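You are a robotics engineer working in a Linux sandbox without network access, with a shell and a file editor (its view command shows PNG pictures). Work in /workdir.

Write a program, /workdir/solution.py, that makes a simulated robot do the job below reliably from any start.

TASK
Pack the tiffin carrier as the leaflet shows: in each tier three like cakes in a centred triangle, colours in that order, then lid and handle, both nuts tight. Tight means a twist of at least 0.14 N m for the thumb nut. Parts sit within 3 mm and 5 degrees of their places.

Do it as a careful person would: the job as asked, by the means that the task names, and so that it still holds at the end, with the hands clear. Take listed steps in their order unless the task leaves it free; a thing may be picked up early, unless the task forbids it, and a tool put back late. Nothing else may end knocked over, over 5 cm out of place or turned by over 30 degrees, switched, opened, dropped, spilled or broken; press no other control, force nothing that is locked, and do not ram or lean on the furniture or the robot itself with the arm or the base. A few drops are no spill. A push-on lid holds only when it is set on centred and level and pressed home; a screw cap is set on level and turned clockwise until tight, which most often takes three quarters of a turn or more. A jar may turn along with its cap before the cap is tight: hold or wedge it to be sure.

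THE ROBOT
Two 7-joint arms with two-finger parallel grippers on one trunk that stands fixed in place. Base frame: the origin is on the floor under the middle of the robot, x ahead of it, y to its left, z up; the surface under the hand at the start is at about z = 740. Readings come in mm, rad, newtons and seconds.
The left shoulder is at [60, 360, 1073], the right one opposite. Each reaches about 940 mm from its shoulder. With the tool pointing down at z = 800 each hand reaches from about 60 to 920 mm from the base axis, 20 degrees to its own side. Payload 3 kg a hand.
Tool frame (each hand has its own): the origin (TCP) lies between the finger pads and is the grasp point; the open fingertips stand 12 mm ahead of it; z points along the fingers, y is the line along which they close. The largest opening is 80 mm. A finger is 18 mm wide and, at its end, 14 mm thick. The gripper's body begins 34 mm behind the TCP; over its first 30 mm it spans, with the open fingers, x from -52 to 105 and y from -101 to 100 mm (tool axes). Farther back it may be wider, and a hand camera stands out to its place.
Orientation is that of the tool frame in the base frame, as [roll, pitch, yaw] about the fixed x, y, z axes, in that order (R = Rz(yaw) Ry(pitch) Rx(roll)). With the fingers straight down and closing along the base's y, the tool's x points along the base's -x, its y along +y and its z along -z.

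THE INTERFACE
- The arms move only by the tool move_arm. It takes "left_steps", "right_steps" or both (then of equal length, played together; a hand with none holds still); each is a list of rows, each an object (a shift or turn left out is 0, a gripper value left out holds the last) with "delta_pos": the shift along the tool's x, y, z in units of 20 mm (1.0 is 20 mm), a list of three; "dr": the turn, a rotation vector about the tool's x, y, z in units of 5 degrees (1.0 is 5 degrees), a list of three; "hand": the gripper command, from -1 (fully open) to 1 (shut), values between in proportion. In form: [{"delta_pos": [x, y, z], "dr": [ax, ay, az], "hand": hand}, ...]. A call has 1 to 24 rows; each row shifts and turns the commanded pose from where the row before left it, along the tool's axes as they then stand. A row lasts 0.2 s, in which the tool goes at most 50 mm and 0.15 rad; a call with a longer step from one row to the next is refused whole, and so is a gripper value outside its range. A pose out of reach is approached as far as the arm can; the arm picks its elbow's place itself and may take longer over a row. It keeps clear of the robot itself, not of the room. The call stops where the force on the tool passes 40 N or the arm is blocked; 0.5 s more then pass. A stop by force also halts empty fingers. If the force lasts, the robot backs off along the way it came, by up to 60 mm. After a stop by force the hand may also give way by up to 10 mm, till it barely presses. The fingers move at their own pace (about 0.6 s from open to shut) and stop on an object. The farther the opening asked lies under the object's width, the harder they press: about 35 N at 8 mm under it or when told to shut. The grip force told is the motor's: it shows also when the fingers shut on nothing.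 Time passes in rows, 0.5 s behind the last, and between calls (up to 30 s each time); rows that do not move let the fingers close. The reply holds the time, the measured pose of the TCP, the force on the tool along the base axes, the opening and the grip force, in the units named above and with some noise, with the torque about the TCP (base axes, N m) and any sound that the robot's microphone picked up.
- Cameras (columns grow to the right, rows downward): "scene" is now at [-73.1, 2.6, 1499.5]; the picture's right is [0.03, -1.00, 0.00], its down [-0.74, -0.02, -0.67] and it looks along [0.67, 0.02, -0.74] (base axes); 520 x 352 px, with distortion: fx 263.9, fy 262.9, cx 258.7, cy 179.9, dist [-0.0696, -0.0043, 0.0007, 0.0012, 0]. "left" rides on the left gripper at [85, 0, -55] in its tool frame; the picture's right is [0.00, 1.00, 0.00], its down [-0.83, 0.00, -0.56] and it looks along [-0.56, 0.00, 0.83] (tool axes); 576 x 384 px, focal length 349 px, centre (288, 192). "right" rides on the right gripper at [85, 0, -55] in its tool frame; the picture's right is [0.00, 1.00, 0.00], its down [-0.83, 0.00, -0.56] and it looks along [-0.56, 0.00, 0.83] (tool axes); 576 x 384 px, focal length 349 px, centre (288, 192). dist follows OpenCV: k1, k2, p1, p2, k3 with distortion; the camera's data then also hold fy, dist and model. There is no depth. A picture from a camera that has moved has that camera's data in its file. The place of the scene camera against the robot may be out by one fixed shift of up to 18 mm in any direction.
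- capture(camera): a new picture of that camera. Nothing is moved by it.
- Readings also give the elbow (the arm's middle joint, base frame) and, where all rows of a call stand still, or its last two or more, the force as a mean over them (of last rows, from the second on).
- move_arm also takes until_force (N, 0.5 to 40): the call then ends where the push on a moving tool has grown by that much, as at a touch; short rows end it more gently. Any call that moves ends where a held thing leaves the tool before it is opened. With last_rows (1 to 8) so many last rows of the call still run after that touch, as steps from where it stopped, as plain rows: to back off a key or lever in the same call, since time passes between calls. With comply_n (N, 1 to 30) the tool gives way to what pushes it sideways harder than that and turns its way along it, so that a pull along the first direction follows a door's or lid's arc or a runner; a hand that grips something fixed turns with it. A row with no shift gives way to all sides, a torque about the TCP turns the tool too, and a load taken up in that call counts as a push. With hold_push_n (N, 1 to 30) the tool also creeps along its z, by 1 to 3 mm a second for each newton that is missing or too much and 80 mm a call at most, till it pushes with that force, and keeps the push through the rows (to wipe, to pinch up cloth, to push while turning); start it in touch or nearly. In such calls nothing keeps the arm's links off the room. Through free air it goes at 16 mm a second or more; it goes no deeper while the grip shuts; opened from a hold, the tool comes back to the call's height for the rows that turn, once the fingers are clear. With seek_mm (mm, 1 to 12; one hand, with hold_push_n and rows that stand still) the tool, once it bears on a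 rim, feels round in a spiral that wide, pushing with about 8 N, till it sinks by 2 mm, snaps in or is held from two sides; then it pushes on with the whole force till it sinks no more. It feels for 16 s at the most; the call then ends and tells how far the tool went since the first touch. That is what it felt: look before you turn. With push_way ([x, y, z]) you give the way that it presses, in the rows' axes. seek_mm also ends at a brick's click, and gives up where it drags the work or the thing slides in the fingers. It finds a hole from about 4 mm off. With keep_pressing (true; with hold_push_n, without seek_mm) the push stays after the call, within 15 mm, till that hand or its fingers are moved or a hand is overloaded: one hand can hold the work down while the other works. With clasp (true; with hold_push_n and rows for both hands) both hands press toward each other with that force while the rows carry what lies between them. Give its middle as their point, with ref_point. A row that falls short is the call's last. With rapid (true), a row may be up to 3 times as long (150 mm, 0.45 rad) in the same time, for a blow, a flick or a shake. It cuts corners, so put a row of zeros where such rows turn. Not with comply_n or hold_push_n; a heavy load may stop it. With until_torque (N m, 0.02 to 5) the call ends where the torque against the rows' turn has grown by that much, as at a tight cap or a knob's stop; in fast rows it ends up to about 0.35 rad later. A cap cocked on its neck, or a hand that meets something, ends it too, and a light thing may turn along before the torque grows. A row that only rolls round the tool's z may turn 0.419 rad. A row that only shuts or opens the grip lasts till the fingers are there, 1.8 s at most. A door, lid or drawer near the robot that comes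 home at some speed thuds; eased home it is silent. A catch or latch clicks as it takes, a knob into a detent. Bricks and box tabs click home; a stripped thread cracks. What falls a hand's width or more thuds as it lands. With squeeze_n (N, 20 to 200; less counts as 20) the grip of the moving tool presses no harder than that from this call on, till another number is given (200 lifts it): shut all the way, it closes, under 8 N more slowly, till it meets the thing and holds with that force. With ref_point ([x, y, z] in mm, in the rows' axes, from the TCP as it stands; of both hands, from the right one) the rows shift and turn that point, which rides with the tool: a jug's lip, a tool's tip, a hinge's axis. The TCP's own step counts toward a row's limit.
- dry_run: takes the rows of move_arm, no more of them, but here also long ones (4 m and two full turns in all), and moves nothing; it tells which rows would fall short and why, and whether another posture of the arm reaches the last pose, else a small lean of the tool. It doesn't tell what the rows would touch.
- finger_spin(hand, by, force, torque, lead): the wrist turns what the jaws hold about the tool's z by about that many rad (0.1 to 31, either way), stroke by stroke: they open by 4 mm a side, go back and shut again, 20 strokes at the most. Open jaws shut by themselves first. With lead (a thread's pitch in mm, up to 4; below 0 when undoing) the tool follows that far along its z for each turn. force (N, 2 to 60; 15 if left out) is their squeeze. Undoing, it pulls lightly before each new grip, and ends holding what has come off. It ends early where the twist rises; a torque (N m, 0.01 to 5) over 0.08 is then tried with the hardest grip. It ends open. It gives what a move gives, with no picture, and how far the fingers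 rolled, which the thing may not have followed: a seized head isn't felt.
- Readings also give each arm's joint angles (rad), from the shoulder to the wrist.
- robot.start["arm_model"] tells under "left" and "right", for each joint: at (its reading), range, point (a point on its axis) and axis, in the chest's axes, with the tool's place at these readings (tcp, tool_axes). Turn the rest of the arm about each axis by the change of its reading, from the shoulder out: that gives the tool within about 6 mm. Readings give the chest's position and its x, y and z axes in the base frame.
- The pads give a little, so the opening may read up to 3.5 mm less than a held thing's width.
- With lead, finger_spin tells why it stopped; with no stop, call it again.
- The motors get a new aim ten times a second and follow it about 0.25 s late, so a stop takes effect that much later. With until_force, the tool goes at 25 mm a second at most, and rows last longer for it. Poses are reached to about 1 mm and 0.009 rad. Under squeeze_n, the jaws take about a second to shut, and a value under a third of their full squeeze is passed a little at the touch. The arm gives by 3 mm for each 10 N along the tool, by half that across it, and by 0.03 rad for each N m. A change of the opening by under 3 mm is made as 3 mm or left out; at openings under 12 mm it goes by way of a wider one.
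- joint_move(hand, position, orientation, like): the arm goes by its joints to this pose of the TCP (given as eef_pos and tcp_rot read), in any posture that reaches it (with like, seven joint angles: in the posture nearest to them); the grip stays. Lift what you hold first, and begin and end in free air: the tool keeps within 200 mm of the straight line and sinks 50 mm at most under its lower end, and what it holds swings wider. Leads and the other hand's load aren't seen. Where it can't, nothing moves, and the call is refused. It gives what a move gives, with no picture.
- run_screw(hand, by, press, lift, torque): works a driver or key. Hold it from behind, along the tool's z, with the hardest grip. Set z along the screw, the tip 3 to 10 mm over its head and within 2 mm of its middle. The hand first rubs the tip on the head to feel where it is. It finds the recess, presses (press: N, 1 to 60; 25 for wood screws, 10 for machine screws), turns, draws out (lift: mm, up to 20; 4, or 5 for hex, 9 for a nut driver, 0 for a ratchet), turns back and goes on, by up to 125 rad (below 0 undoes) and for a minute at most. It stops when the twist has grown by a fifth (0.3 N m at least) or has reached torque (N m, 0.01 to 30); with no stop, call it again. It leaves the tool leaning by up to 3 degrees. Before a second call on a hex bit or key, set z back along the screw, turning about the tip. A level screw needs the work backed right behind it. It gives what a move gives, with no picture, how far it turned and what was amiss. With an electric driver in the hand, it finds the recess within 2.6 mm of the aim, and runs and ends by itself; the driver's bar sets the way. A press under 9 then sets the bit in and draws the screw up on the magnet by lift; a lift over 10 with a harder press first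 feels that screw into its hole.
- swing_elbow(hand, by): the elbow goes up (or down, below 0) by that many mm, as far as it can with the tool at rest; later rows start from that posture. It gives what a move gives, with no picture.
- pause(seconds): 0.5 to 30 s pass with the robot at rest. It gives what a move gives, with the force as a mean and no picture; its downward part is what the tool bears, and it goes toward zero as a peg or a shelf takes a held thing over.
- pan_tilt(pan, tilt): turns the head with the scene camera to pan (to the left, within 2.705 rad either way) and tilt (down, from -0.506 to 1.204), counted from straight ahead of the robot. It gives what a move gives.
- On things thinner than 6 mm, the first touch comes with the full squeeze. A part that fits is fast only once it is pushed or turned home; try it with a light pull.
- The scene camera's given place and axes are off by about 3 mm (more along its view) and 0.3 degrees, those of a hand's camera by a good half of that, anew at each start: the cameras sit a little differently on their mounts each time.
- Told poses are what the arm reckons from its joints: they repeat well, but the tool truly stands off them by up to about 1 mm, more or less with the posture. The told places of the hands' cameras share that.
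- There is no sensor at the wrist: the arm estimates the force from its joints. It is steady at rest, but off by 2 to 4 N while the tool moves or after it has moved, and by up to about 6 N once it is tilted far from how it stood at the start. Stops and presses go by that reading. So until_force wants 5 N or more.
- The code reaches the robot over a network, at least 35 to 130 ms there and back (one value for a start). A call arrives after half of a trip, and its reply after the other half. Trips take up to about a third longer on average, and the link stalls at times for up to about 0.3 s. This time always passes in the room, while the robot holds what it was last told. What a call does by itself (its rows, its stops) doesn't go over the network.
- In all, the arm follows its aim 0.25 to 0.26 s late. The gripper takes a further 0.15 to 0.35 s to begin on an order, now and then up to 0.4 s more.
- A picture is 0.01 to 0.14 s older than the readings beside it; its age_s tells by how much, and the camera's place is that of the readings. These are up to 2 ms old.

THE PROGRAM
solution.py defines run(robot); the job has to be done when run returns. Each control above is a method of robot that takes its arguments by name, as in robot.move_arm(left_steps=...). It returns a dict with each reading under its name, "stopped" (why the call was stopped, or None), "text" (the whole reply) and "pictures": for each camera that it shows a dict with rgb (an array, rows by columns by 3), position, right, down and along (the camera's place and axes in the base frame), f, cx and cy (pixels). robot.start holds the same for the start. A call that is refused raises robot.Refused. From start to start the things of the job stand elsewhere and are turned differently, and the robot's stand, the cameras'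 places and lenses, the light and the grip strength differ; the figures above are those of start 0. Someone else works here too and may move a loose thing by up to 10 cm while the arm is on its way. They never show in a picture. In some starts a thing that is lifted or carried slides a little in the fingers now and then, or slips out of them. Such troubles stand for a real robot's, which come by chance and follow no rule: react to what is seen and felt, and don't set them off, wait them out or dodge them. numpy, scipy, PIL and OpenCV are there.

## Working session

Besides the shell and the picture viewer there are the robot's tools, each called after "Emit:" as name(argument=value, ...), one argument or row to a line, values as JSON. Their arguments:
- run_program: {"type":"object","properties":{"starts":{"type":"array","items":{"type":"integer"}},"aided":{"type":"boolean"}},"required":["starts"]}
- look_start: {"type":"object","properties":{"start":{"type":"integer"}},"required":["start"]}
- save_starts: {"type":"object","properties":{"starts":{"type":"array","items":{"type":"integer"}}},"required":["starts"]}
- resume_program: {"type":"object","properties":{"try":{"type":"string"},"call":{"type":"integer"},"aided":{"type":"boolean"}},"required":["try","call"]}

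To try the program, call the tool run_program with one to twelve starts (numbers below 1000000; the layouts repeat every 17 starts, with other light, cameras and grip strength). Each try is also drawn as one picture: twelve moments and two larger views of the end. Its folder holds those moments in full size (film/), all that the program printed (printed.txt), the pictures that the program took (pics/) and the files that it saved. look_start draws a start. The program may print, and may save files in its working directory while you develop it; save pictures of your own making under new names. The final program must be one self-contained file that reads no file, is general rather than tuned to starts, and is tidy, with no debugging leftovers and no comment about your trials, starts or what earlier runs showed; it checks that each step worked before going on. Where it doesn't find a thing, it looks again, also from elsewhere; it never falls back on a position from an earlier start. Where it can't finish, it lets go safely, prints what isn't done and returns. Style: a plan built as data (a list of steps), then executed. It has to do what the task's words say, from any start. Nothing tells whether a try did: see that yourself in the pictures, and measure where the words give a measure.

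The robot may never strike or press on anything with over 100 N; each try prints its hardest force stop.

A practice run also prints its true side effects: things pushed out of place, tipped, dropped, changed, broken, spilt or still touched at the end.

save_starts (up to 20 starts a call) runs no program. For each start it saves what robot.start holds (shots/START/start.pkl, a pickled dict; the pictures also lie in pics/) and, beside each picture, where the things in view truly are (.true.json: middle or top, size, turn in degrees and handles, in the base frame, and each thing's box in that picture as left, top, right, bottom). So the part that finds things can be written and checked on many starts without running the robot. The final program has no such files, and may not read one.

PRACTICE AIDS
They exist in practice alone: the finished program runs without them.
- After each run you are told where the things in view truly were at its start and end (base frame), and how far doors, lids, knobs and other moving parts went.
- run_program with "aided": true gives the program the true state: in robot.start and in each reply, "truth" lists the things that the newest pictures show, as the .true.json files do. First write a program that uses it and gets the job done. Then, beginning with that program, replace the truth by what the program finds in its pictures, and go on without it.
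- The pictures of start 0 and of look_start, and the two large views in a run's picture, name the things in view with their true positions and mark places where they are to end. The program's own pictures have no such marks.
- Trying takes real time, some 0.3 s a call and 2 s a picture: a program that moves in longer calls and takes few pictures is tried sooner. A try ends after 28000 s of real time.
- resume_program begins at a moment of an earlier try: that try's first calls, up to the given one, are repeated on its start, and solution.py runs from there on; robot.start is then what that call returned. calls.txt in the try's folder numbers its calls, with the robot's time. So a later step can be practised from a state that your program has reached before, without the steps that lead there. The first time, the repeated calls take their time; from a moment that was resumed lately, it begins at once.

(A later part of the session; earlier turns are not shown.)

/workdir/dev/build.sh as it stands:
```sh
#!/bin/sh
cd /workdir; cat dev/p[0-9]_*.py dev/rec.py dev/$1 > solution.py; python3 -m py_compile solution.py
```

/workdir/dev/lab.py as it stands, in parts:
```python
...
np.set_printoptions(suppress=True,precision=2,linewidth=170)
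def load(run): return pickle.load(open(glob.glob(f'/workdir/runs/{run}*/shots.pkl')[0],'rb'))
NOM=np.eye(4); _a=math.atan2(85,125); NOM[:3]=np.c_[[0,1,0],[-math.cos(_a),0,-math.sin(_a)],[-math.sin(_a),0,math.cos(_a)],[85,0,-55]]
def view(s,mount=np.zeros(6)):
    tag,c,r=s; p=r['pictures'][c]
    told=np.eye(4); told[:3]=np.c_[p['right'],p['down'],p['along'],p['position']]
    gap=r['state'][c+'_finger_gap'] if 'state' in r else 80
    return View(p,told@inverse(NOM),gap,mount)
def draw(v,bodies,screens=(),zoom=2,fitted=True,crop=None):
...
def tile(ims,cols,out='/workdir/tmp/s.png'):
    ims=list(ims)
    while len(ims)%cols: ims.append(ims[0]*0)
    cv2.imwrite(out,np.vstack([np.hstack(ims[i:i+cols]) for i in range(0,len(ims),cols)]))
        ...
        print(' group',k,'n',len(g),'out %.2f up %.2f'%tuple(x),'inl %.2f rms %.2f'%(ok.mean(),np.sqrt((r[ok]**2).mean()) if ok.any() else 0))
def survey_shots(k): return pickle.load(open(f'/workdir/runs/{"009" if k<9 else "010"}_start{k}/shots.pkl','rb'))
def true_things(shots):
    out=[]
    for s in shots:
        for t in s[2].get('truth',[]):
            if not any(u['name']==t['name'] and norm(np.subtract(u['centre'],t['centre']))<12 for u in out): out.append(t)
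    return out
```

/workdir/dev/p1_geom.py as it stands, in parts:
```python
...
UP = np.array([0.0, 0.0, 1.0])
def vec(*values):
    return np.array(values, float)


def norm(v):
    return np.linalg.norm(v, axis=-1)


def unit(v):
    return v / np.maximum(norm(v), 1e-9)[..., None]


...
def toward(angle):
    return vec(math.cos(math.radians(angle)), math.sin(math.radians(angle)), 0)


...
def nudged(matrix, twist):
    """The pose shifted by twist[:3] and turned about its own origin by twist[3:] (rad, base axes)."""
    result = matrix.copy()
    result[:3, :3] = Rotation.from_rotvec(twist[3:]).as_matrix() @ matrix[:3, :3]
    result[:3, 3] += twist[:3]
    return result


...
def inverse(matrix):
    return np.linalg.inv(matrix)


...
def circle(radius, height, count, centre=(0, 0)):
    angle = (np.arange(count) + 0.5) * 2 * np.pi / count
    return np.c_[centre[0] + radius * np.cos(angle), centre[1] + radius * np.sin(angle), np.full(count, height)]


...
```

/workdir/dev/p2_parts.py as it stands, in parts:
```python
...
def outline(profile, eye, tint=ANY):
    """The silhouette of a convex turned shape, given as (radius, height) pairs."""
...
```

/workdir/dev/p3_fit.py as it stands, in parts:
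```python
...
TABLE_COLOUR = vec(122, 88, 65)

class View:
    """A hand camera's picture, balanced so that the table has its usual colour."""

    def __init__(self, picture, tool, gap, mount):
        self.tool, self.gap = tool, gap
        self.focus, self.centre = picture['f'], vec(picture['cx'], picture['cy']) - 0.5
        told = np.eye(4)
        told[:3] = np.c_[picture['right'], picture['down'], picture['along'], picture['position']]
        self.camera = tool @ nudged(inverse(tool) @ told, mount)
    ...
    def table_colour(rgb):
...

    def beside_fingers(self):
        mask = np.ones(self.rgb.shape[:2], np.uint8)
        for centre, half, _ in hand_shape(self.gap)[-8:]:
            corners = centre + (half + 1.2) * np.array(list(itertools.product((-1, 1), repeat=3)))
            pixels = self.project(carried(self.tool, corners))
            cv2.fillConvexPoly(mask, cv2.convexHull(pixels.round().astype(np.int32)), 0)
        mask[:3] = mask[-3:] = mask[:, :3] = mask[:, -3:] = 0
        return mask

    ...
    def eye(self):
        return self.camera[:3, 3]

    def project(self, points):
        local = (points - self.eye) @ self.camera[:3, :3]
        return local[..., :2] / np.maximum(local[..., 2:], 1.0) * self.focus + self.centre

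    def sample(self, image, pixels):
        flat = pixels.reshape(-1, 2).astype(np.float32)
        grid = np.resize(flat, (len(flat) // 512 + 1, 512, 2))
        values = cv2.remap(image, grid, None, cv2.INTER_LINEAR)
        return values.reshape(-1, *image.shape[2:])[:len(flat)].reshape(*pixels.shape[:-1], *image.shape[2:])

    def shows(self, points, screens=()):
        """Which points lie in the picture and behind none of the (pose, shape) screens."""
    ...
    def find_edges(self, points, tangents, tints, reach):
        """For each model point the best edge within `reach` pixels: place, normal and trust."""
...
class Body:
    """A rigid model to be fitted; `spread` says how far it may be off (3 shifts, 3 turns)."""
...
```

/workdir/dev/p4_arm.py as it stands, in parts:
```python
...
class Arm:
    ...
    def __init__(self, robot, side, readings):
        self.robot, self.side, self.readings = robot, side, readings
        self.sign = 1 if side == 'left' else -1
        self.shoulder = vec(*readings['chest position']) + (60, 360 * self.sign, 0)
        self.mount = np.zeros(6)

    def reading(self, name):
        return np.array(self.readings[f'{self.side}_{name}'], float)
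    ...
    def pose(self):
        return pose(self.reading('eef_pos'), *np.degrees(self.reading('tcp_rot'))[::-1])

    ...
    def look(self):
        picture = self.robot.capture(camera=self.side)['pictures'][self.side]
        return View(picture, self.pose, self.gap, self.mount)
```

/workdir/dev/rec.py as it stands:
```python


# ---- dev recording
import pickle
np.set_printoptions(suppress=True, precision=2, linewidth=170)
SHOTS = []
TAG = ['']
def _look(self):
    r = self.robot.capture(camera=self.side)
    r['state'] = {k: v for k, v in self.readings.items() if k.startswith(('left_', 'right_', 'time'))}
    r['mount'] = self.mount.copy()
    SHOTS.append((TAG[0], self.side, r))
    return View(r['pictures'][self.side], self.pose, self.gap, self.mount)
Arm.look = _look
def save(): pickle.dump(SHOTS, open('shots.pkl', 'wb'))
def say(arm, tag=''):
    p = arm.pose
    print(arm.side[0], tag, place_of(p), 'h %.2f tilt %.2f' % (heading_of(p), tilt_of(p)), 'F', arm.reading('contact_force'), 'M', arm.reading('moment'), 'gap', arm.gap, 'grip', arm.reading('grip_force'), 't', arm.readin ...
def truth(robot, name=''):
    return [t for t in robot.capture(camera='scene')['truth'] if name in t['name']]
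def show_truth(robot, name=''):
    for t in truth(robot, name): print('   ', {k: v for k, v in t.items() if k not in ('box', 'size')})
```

View /workdir/tmp/s1.png

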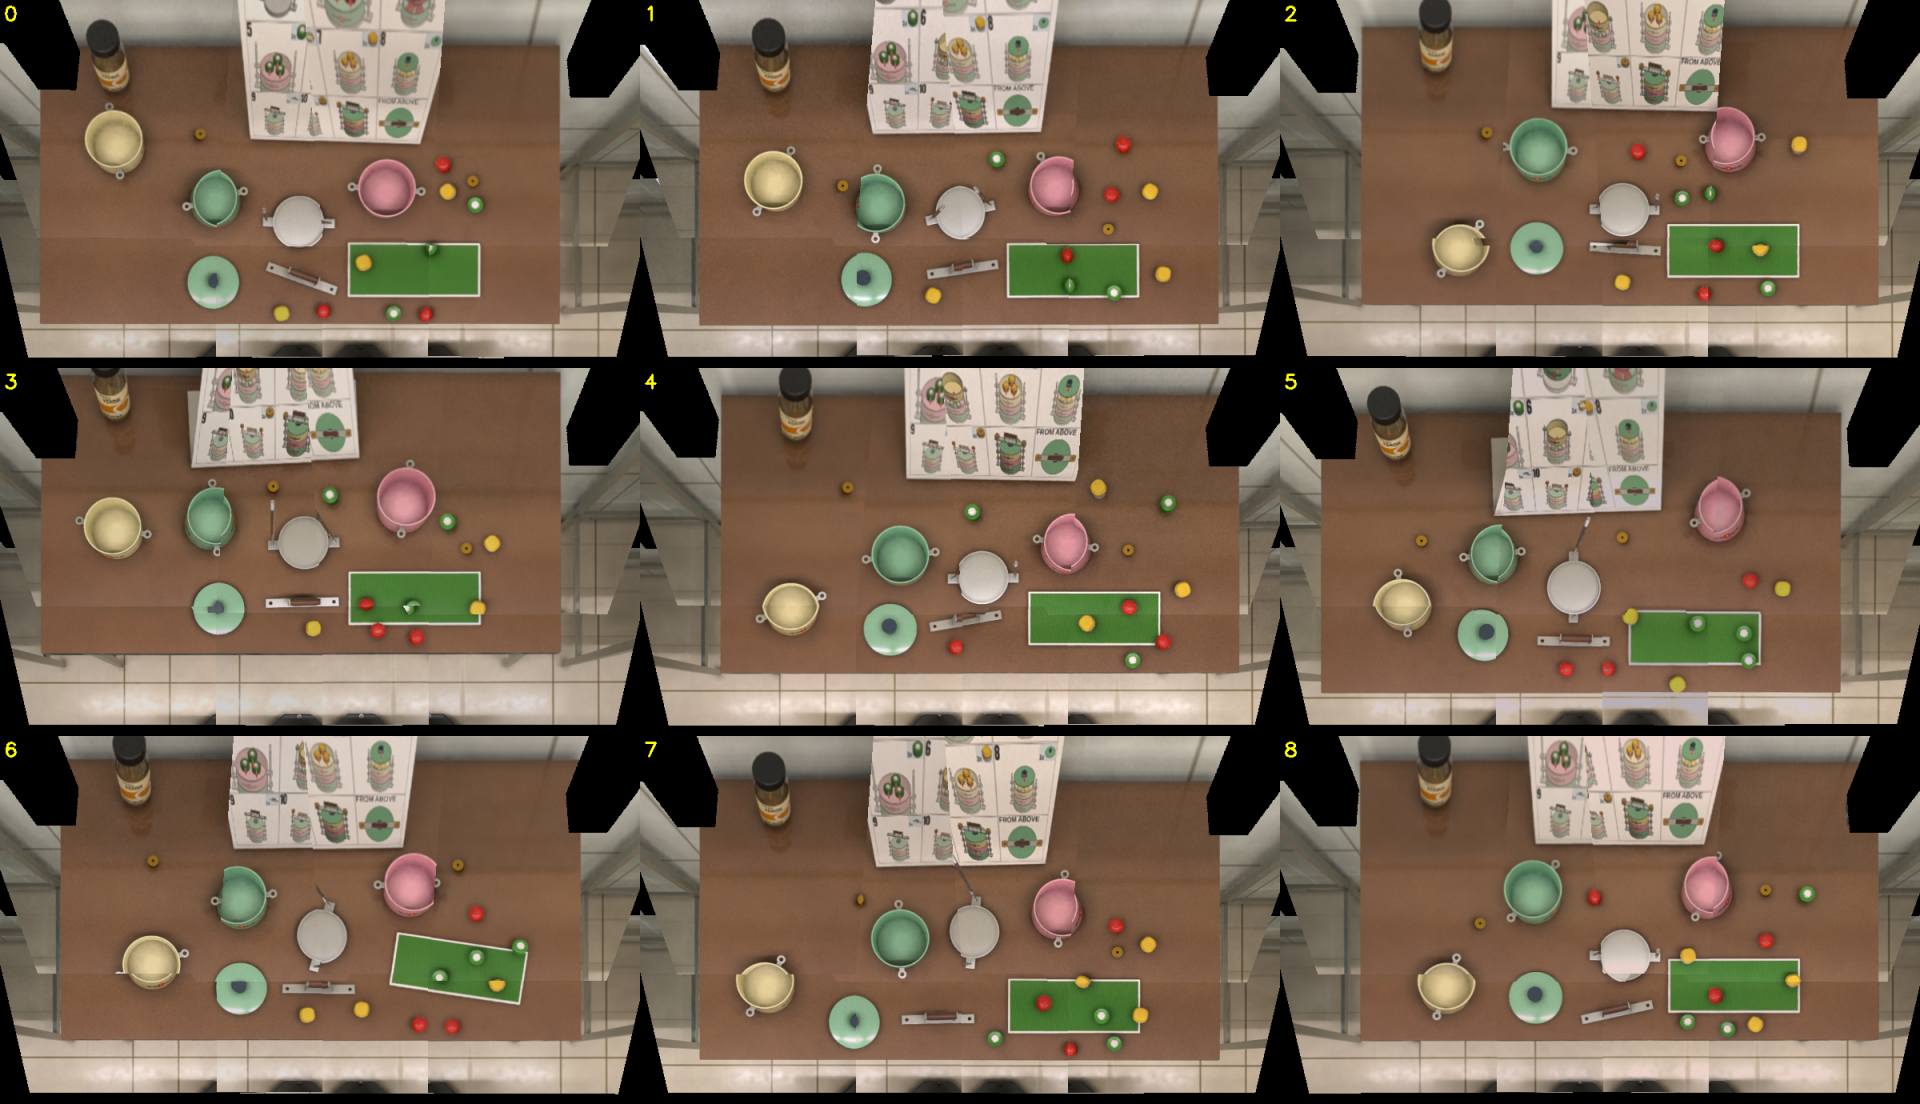

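View /workdir/tmp/s.png

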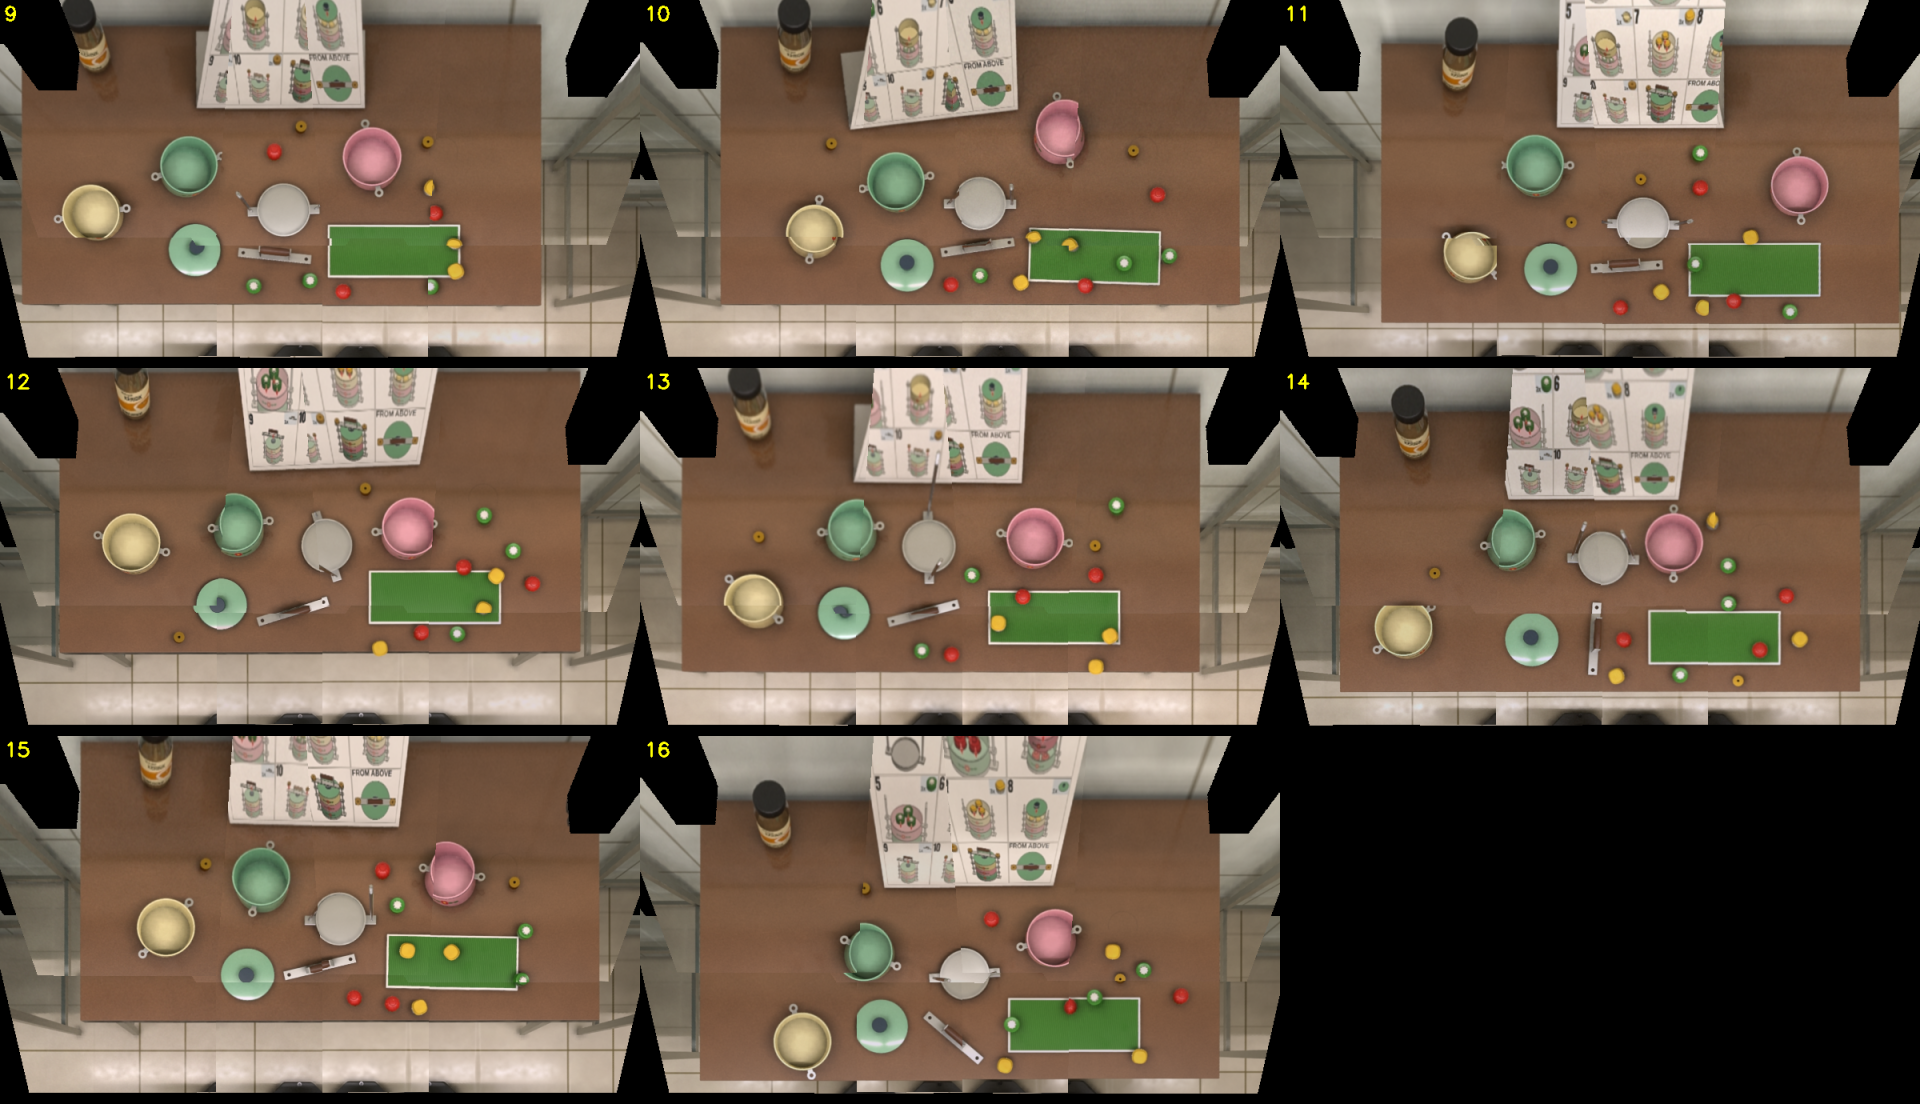

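```bash
cd /workdir; cat > tmp/t3.py <<'E'
exec(open('/workdir/dev/lab.py').read())
for k in (5,10,0,12):
    sh=survey_shots(k); T=true_things(sh)
    print('start',k)
    for i,s in enumerate(sh[:8]):
        v=view(s); raw=cv2.GaussianBlur(s[2]['pictures'][s[1]]['rgb'].astype(np.float32),(0,0),.7)
        o=[]
        for name,dz in (('apam',12),('frame',-82)):
            cs=[]
            for t in T:
                if name in t['name']:
                    P=circle(6 if name=='apam' else 25,0,12)+t['centre']+UP*dz
                    if v.shows(P).all(): cs.append(np.median(v.sample(raw,v.project(P)),0))
            o.append(np.mean(cs,0).round() if cs else '-')
        print(' ',i,s[1][0],'mean',raw.mean((0,1)).round(),'table',View.table_colour(raw).round(),'pad',np.median(raw[310:350,100:135],(0,1)).round(),*o)
E
python3 tmp/t3.py
```

```text
start 5
  0 l mean [157. 142. 113.] table [143. 109.  77.] pad [64. 64. 58.] - [181. 182. 152.]
  1 l mean [146. 133. 105.] table [135. 104.  74.] pad [62. 63. 56.] - -
  2 l mean [163. 148. 120.] table [147. 114.  80.] pad [70. 70. 62.] - [223. 225. 201.]
  3 l mean [165. 153. 119.] table [150. 117.  83.] pad [70. 70. 63.] [255. 244.  80.] [194. 196. 165.]
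  4 r mean [176. 161. 126.] table [167. 128.  90.] pad [94. 94. 86.] [254. 248.  82.] -
  5 r mean [172. 149. 122.] table [154. 117.  83.] pad [81. 80. 72.] - [220. 218. 191.]
  6 r mean [168. 145. 116.] table [164. 125.  89.] pad [89. 87. 79.] [254. 251.  79.] -
  7 r mean [159. 147. 113.] table [146. 111.  78.] pad [85. 84. 77.] [249. 222.  69.] -
start 10
  0 l mean [136. 124. 104.] table [115.  88.  64.] pad [67. 66. 64.] - -
  1 l mean [123. 111.  91.] table [120.  90.  66.] pad [64. 63. 60.] - -
  2 l mean [134. 118.  97.] table [117.  89.  65.] pad [62. 62. 58.] - [171. 169. 153.]
  3 l mean [146. 134. 110.] table [124.  94.  68.] pad [72. 72. 69.] [226. 188.  61.] -
  4 r mean [143. 132. 110.] table [122.  92.  69.] pad [70. 68. 68.] [232. 190.  64.] [161. 159. 142.]
  5 r mean [127. 110.  94.] table [117.  87.  66.] pad [62. 60. 59.] - [175. 171. 163.]
  6 r mean [132. 111.  91.] table [131.  97.  74.] pad [71. 68. 67.] [234. 195.  67.] -
  7 r mean [160. 146. 122.] table [138. 104.  79.] pad [82. 80. 80.] [252. 212.  74.] [176. 173. 156.]
start 0
  0 l mean [158. 137. 113.] table [149. 109.  81.] pad [85. 82. 80.] [254. 225.  80.] [188. 180. 158.]
  1 l mean [145. 126. 103.] table [139. 103.  76.] pad [78. 75. 72.] - -
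  2 l mean [160. 139. 118.] table [139. 103.  76.] pad [78. 75. 72.] - [218. 210. 196.]
  3 l mean [168. 150. 121.] table [159. 117.  87.] pad [94. 91. 88.] [254. 235.  83.] [204. 197. 173.]
  4 r mean [140. 123.  97.] table [132.  96.  70.] pad [72. 69. 66.] [243. 199.  68.] -
  5 r mean [145. 121. 102.] table [124.  91.  66.] pad [67. 63. 60.] [226. 179.  58.] [178. 172. 157.]
  6 r mean [126. 106.  87.] table [119.  87.  63.] pad [66. 63. 59.] [218. 175.  56.] -
  7 r mean [137. 123.  97.] table [130.  95.  69.] pad [76. 73. 70.] [232. 186.  60.] -
start 12
  0 l mean [142. 139. 119.] table [120.  96.  71.] pad [66. 70. 68.] - -
  1 l mean [118. 111.  89.] table [117.  94.  69.] pad [63. 66. 64.] - -
  2 l mean [128. 121.  98.] table [118.  95.  70.] pad [59. 62. 60.] - [170. 178. 161.]
  3 l mean [158. 156. 131.] table [135. 109.  80.] pad [72. 77. 75.] [250. 225.  77.] [171. 180. 161.]
  4 r mean [148. 140. 110.] table [124.  94.  65.] pad [67. 68. 62.] [229. 191.  58.] [156. 157. 132.]
  5 r mean [127. 116.  87.] table [118.  90.  63.] pad [62. 62. 56.] - [172. 172. 149.]
  6 r mean [128. 116.  84.] table [125.  96.  67.] pad [66. 66. 59.] [247. 207.  63.] -
  7 r mean [163. 153. 121.] table [138. 105.  73.] pad [78. 78. 72.] [245. 208.  65.] -
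```

```bash
cd /workdir; python3 - <<'E'
s=open('dev/p3_fit.py').read()
a=s.index('class View:'); b=s.index('    def beside_fingers')
s=s[:a]+'''def colour_balance(picture):
    """Gains that give the brown table, which fills much of the picture, its usual colour."""
    pixels = cv2.blur(picture['rgb'], (4, 4))[::4, ::4].reshape(-1, 3) + 1.0
    chroma = np.log(pixels[:, ::2] / pixels[:, 1:2])
    brown = (np.abs(chroma - (0.30, -0.30)) < (0.18, 0.25)).all(1)
    if brown.sum() < 300:
        return vec(1, 1, 1)
    brown &= norm(chroma - np.median(chroma[brown], 0)) < 0.15
    return TABLE_COLOUR / np.median(pixels[brown], 0)


class View:
    """A hand camera's picture; `mount` corrects the camera's told place on the hand."""

    def __init__(self, picture, tool, gap, mount, balance):
        self.tool, self.gap = tool, gap
        self.focus, self.centre = picture['f'], vec(picture['cx'], picture['cy']) - 0.5
        told = np.eye(4)
        told[:3] = np.c_[picture['right'], picture['down'], picture['along'], picture['position']]
        self.camera = tool @ nudged(inverse(tool) @ told, mount)
        self.rgb = cv2.GaussianBlur((picture['rgb'] * balance).astype(np.float32), (0, 0), 0.7)
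        self.open = self.beside_fingers()

'''+s[b:]
open('dev/p3_fit.py','w').write(s)
s=open('dev/p4_arm.py').read()
s=s.replace("        self.mount = np.zeros(6)\n","        self.mount = np.zeros(6)\n        self.balance = colour_balance(readings['pictures'][side])\n").replace("self.gap, self.mount)","self.gap, self.mount, self.balance)")
open('dev/p4_arm.py','w').write(s)
s=open('dev/rec.py').read()
s=s.replace("self.gap, self.mount)","self.gap, self.mount, self.balance)").replace("    r['mount'] = self.mount.copy()\n","    r['mount'], r['balance'] = self.mount.copy(), self.balance\n")
open('dev/rec.py','w').write(s)
s=open('dev/lab.py').read()
s=s.replace("def load(run): return pickle.load(open(glob.glob(f'/workdir/runs/{run}*/shots.pkl')[0],'rb'))","""def load(run):
    f=glob.glob(f'/workdir/runs/{run}*/shots.pkl')[0]; sh=pickle.load(open(f,'rb')); k=int(f.split('_start')[1].split('/')[0].split('_')[0])
    if any('balance' not in s[2] for s in sh if s[1]!='scene'):
        st=pickle.load(open(f'/workdir/shots/{k}/start.pkl','rb'))['pictures']; B={c:colour_balance(st[c]) for c in ('left','right')}
        for s in sh: s[2].setdefault('balance',B.get(s[1]))
    return sh""").replace("def view(s,mount=np.zeros(6)):\n    tag,c,r=s;","def view(s,mount=None):\n    tag,c,r=s; mount=r.get('mount',np.zeros(6)) if mount is None else mount;").replace("gap,mount)","gap,mount,r['balance'])")
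s=s.replace("""return pickle.load(open(f'/workdir/runs/{"009" if k<9 else "010"}_start{k}/shots.pkl','rb'))""","""return load(f'{"009" if k<9 else "010"}_start{k}/../{"009" if k<9 else "010"}_start{k}/.'[:len(str(k))+9]+'/.')""")
s=s.replace("""return load(f'{"009" if k<9 else "010"}_start{k}/../{"009" if k<9 else "010"}_start{k}/.'[:len(str(k))+9]+'/.')""","""return load(f'{"009" if k<9 else "010"}_start{k}')""").replace("f=glob.glob(f'/workdir/runs/{run}*/shots.pkl')[0];","f=sorted(glob.glob(f'/workdir/runs/{run}*/shots.pkl'),key=len)[0];")
open('dev/lab.py','w').write(s)
E
cat > tmp/t3.py <<'E'
exec(open('/workdir/dev/lab.py').read())
S={}
def add(n,v,P):
    if v.shows(P).all(): S.setdefault(n,[]).append(v.sample(v.rgb,v.project(P)))
for k in range(17):
    sh=survey_shots(k); T=true_things(sh)
    tiers=sorted([t for t in T if 'tier' in t['name']],key=lambda t:t['centre'][1])
    for s in sh[:8]:
        v=view(s)
        for t in T:
            c=vec(*t['centre']); n=t['name']; top=t['foot_top_z'][1]; c[2]=0
            if norm(v.eye[:2]-c[:2])>380: continue
            if 'ang' in n: add('red',v,c+circle(9,top-4,12))
            if 'apam' in n: add('yellow',v,c+circle(9,top-2,12))
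            if 'pandan' in n: add('star',v,c+circle(2,top,6)); add('pandan',v,c+circle(14.5,top-3,16))
            if 'nut' in n: add('brass',v,c+circle(8,top,12))
            if 'lid' in n: add('lid',v,c+circle(50,750,24)); add('knob',v,c+circle(8,770,8))
            if 'frame' in n: add('dish',v,c+circle(40,748,24)); add('table',v,c+circle(100,740,24))
            if 'handle' in n: add('bar',v,c+np.array([toward(t['yaw'])*x+745*UP for x in (-68,-60,60,68)])); add('grip',v,c+np.array([toward(t['yaw'])*x+778*UP for x in (-20,0,20)]))
            if 'tier' in n: add(['pink','mint','cream'][tiers.index(t)],v,c+np.vstack([circle(r,787,12) for r in (20,40,55)]))
        px=v.rgb[::3,::3].reshape(-1,3); g=px[(px[:,1]>1.3*px[:,0])&(px[:,1]>1.8*px[:,2])]
        if len(g)>800: S.setdefault('tray',[]).append(g[::50])
for n,a in S.items():
    a=np.vstack(a)+4; q=(2,10,50,90,98)
    print('%-7s'%n,len(a),'rg',np.percentile(np.log(a[:,0]/a[:,1]),q),'bg',np.percentile(np.log(a[:,2]/a[:,1]),q),'G',np.percentile(a[:,1],q).round())
E
python3 tmp/t3.py
```

```text
yellow  1440 rg [0.08 0.16 0.23 0.25 0.26] bg [-1.17 -1.13 -1.07 -0.97 -0.9 ] G [145. 159. 179. 202. 218.]
lid     1008 rg [-0.24 -0.23 -0.22 -0.13  0.  ] bg [-0.25 -0.23 -0.21 -0.12  0.03] G [150. 158. 187. 222. 250.]
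knob    368 rg [-0.15 -0.13 -0.11 -0.07 -0.06] bg [0.03 0.06 0.1  0.12 0.14] G [63. 68. 78. 89. 95.]
mint    1404 rg [-0.39 -0.37 -0.28 -0.22 -0.21] bg [-0.34 -0.31 -0.25 -0.22 -0.21] G [ 81. 103. 141. 175. 189.]
cream   864 rg [0.09 0.1  0.12 0.14 0.15] bg [-0.44 -0.41 -0.33 -0.29 -0.27] G [105. 125. 165. 207. 229.]
brass   636 rg [0.28 0.29 0.3  0.32 0.34] bg [-1.32 -1.27 -1.18 -1.05 -0.94] G [ 93.  99. 112. 125. 131.]
dish    1248 rg [0.04 0.05 0.06 0.07 0.09] bg [-0.14 -0.13 -0.1  -0.06 -0.04] G [124. 137. 161. 184. 203.]
table   576 rg [0.06 0.29 0.31 0.34 0.35] bg [-0.34 -0.32 -0.29 -0.25 -0.09] G [ 68.  80.  92. 103. 141.]
red     1548 rg [0.81 0.91 1.2  1.31 1.36] bg [-0.29 -0.24 -0.18 -0.06 -0.04] G [41. 46. 57. 83. 96.]
star    732 rg [-0.    0.03  0.06  0.08  0.12] bg [-0.13 -0.08 -0.05  0.01  0.05] G [178. 194. 212. 233. 250.]
pandan  1872 rg [-0.59 -0.57 -0.48 -0.24 -0.  ] bg [-0.95 -0.9  -0.78 -0.43 -0.34] G [ 89. 112. 133. 158. 176.]
bar     160 rg [0.04 0.04 0.06 0.07 0.08] bg [-0.14 -0.12 -0.08 -0.04 -0.01] G [131. 143. 166. 209. 219.]
grip    123 rg [0.25 0.26 0.3  0.35 0.37] bg [-0.26 -0.22 -0.15 -0.12 -0.1 ] G [ 62.  69.  81. 100. 110.]
tray    2487 rg [-0.53 -0.49 -0.45 -0.37 -0.32] bg [-0.92 -0.87 -0.79 -0.69 -0.63] G [ 85. 103. 119. 132. 142.]
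pink    1404 rg [0.36 0.38 0.44 0.53 0.56] bg [-0.01  0.02  0.05  0.08  0.09] G [ 64.  81. 110. 144. 154.]
```

```bash
cd /workdir; cat > tmp/t4.py <<'E'
exec(open('/workdir/dev/lab.py').read())
sh=load('005')
def crop(s,c,h,size=320):
    v=view(s); p=v.project(vec(*c)); r=h*v.focus/((vec(*c)-v.eye)@v.camera[:3,2]); k=size/2/r
    M=np.array([[k,0,size/2-k*p[0]],[0,k,size/2-k*p[1]]])
    im=cv2.warpAffine(s[2]['pictures'][s[1]]['rgb'][...,::-1].copy(),M,(size,size),flags=cv2.INTER_CUBIC)[::-1,::-1].copy()
    cv2.putText(im,'%.0f deg %.0f mm'%(np.degrees(np.arccos(unit(v.eye-c)[2])),norm(v.eye-c)),(3,15),0,.5,(0,255,255),1); return im
ims=[crop(sh[i],(545,-499,751),30) for i in range(29,35)]+[crop(sh[i],(612,-407,751),30) for i in range(36,42)]+[crop(sh[i],(376,-63,753),30) for i in range(43,49)]
tile(ims,6)
E
python3 tmp/t4.py
```

```text
(no output)
```

View /workdir/tmp/s.png

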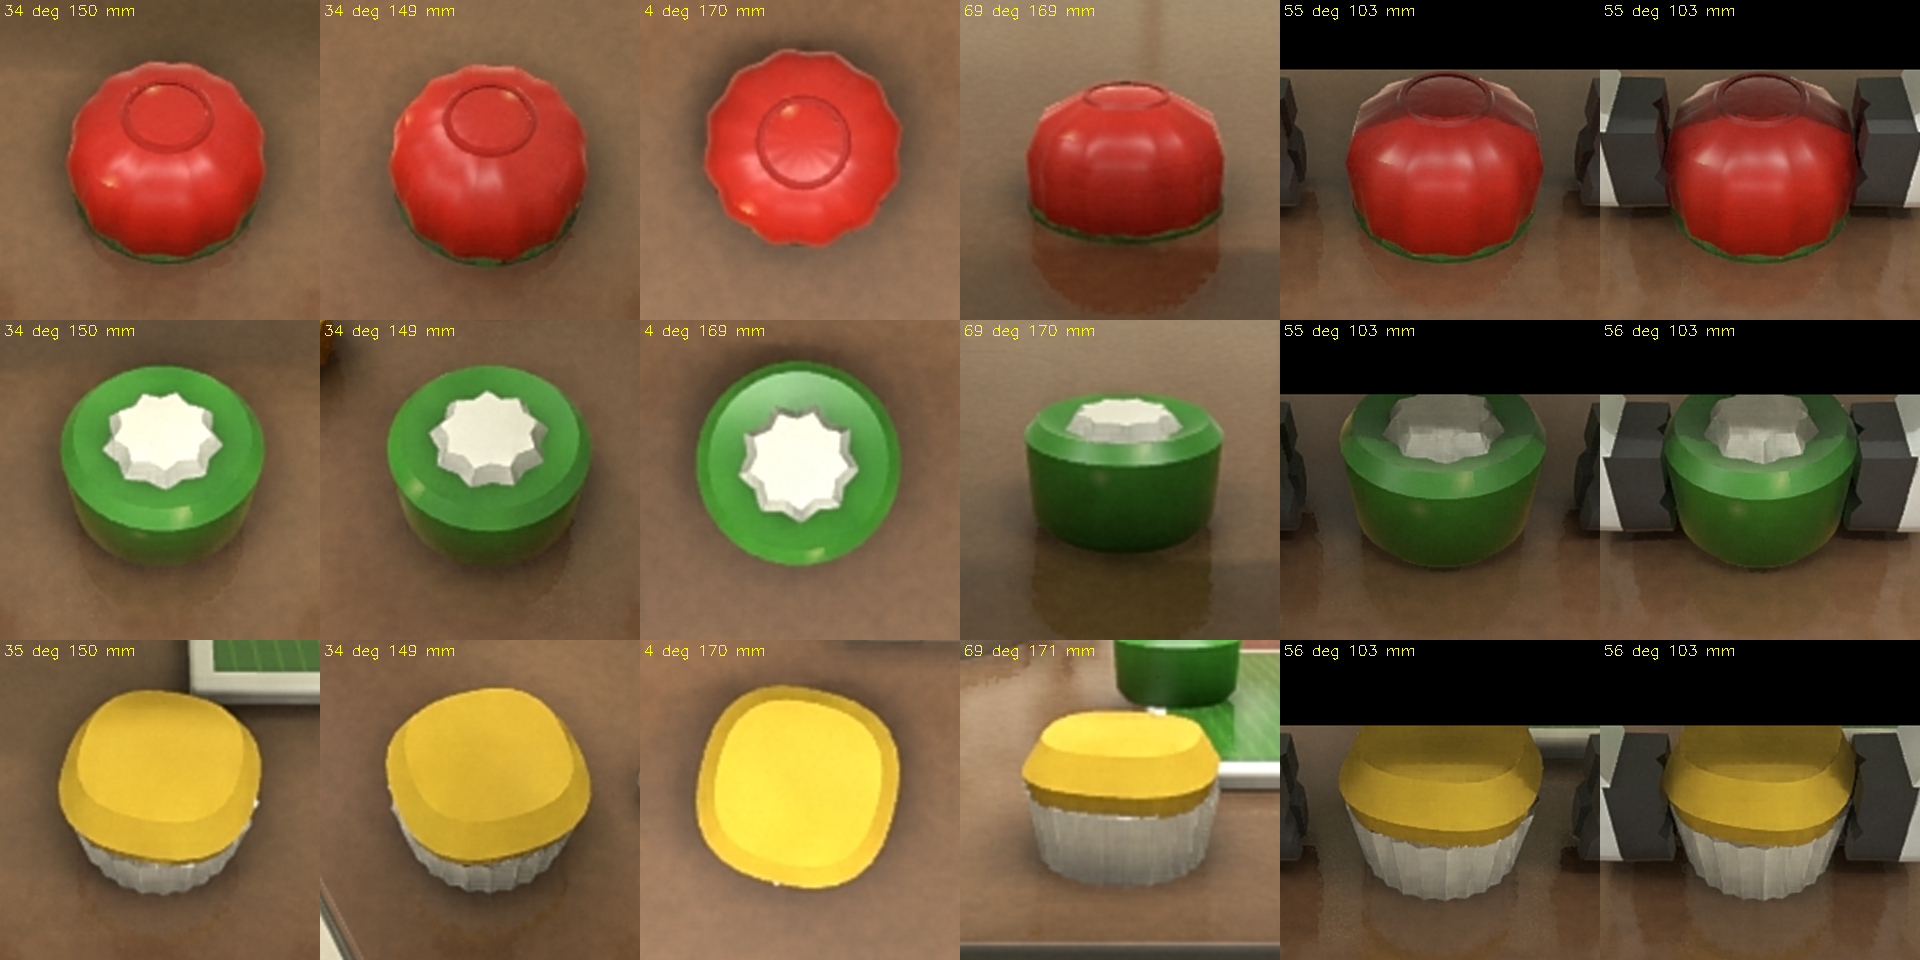

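```bash
cd /workdir; cat > tmp/t5.py <<'E'
exec(open('/workdir/dev/lab.py').read())
from scipy.optimize import least_squares
sh=load('005')
C={'red':((545,-499),range(29,34),[(18,1),(18.2,11),(15.5,16.5),(8.3,21)],vec(.8,-.6,-.2)),
'green':((612,-407),range(36,41),[(16.8,0),(18.5,17),(16,21)],vec(-.6,.6,-.4)),
'yellow':((376,-63),range(43,48),[(17,14),(18.2,19),(14.3,26)],vec(.4,.4,-.8))}
def pack(): return np.concatenate([np.r_[c[0],np.ravel(c[2])] for c in C.values()]+[np.zeros(6)])
x0=pack(); x=x0.copy()
def unpack(x):
    o={};i=0
    for k,c in C.items(): n=2*len(c[2]); o[k]=(x[i:i+2],x[i+2:i+2+n].reshape(-1,2)); i+=2+n
    return o,x[-6:]*np.r_[1,1,1,.002,.002,.002]
V={k:[view(sh[i]) for i in c[1]] for k,c in C.items()}; cams={k:[v.camera.copy() for v in V[k]] for k in V}
def setcam(m):
    for k in V:
        for v,c in zip(V[k],cams[k]): v.camera=v.tool@nudged(inverse(v.tool)@c,m)
for reach in (9,6,4,3,3):
    o,m=unpack(x); setcam(m); D={}
    for k,(xy,prof) in o.items():
        for j,v in enumerate(V[k]):
            P=vec(*xy,740); e=outline(prof,v.eye-P,C[k][3]); X=e.points+P; s=v.shows(X)
            t,n,tr=v.find_edges(X[s],e.tangents[s],np.tile(e.tint,(s.sum(),1)),reach); D[k,j]=t[tr>.3]
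    def res(x):
        o,m=unpack(x); setcam(m); R=[(x-x0)*np.where(np.arange(len(x))>=len(x)-6,.3,.4)]
        for (k,j),t in D.items():
            xy,prof=o[k]; px=V[k][j].project(np.vstack([circle(r,z,96) for r,z in prof])+vec(*xy,740)); H=ConvexHull(px).equations
            R.append((t@H[:,:2].T+H[:,2]).max(1))
        return np.concatenate(R)
    r=least_squares(res,x,loss='soft_l1',f_scale=1.,max_nfev=15); x=r.x
o,m=unpack(x); print(o,m[:3],np.degrees(m[3:]),np.sqrt((r.fun**2).mean())); setcam(m)
tile([draw(v,[Body(lambda e:[outline(o[k][1],e,C[k][3])],[],pose((*o[k][0],740)),np.ones(6))],zoom=3,crop=300) for k in V for v in V[k]],5)
E
python3 tmp/t5.py
```

```text
{'red': (array([ 545.82, -499.11]), array([[18.12,  1.82],
       [18.75,  9.35],
       [16.36, 16.93],
       [10.64, 20.91]])), 'green': (array([ 613.25, -406.37]), array([[16.13,  1.2 ],
       [18.5 , 18.27],
       [15.94, 21.67]])), 'yellow': (array([376.74, -62.2 ]), array([[17.62, 14.7 ],
       [18.78, 17.81],
       [15.06, 24.53]]))} [ 1.77  2.32 -0.89] [0.05 0.15 0.75] 0.9072318944349079
```

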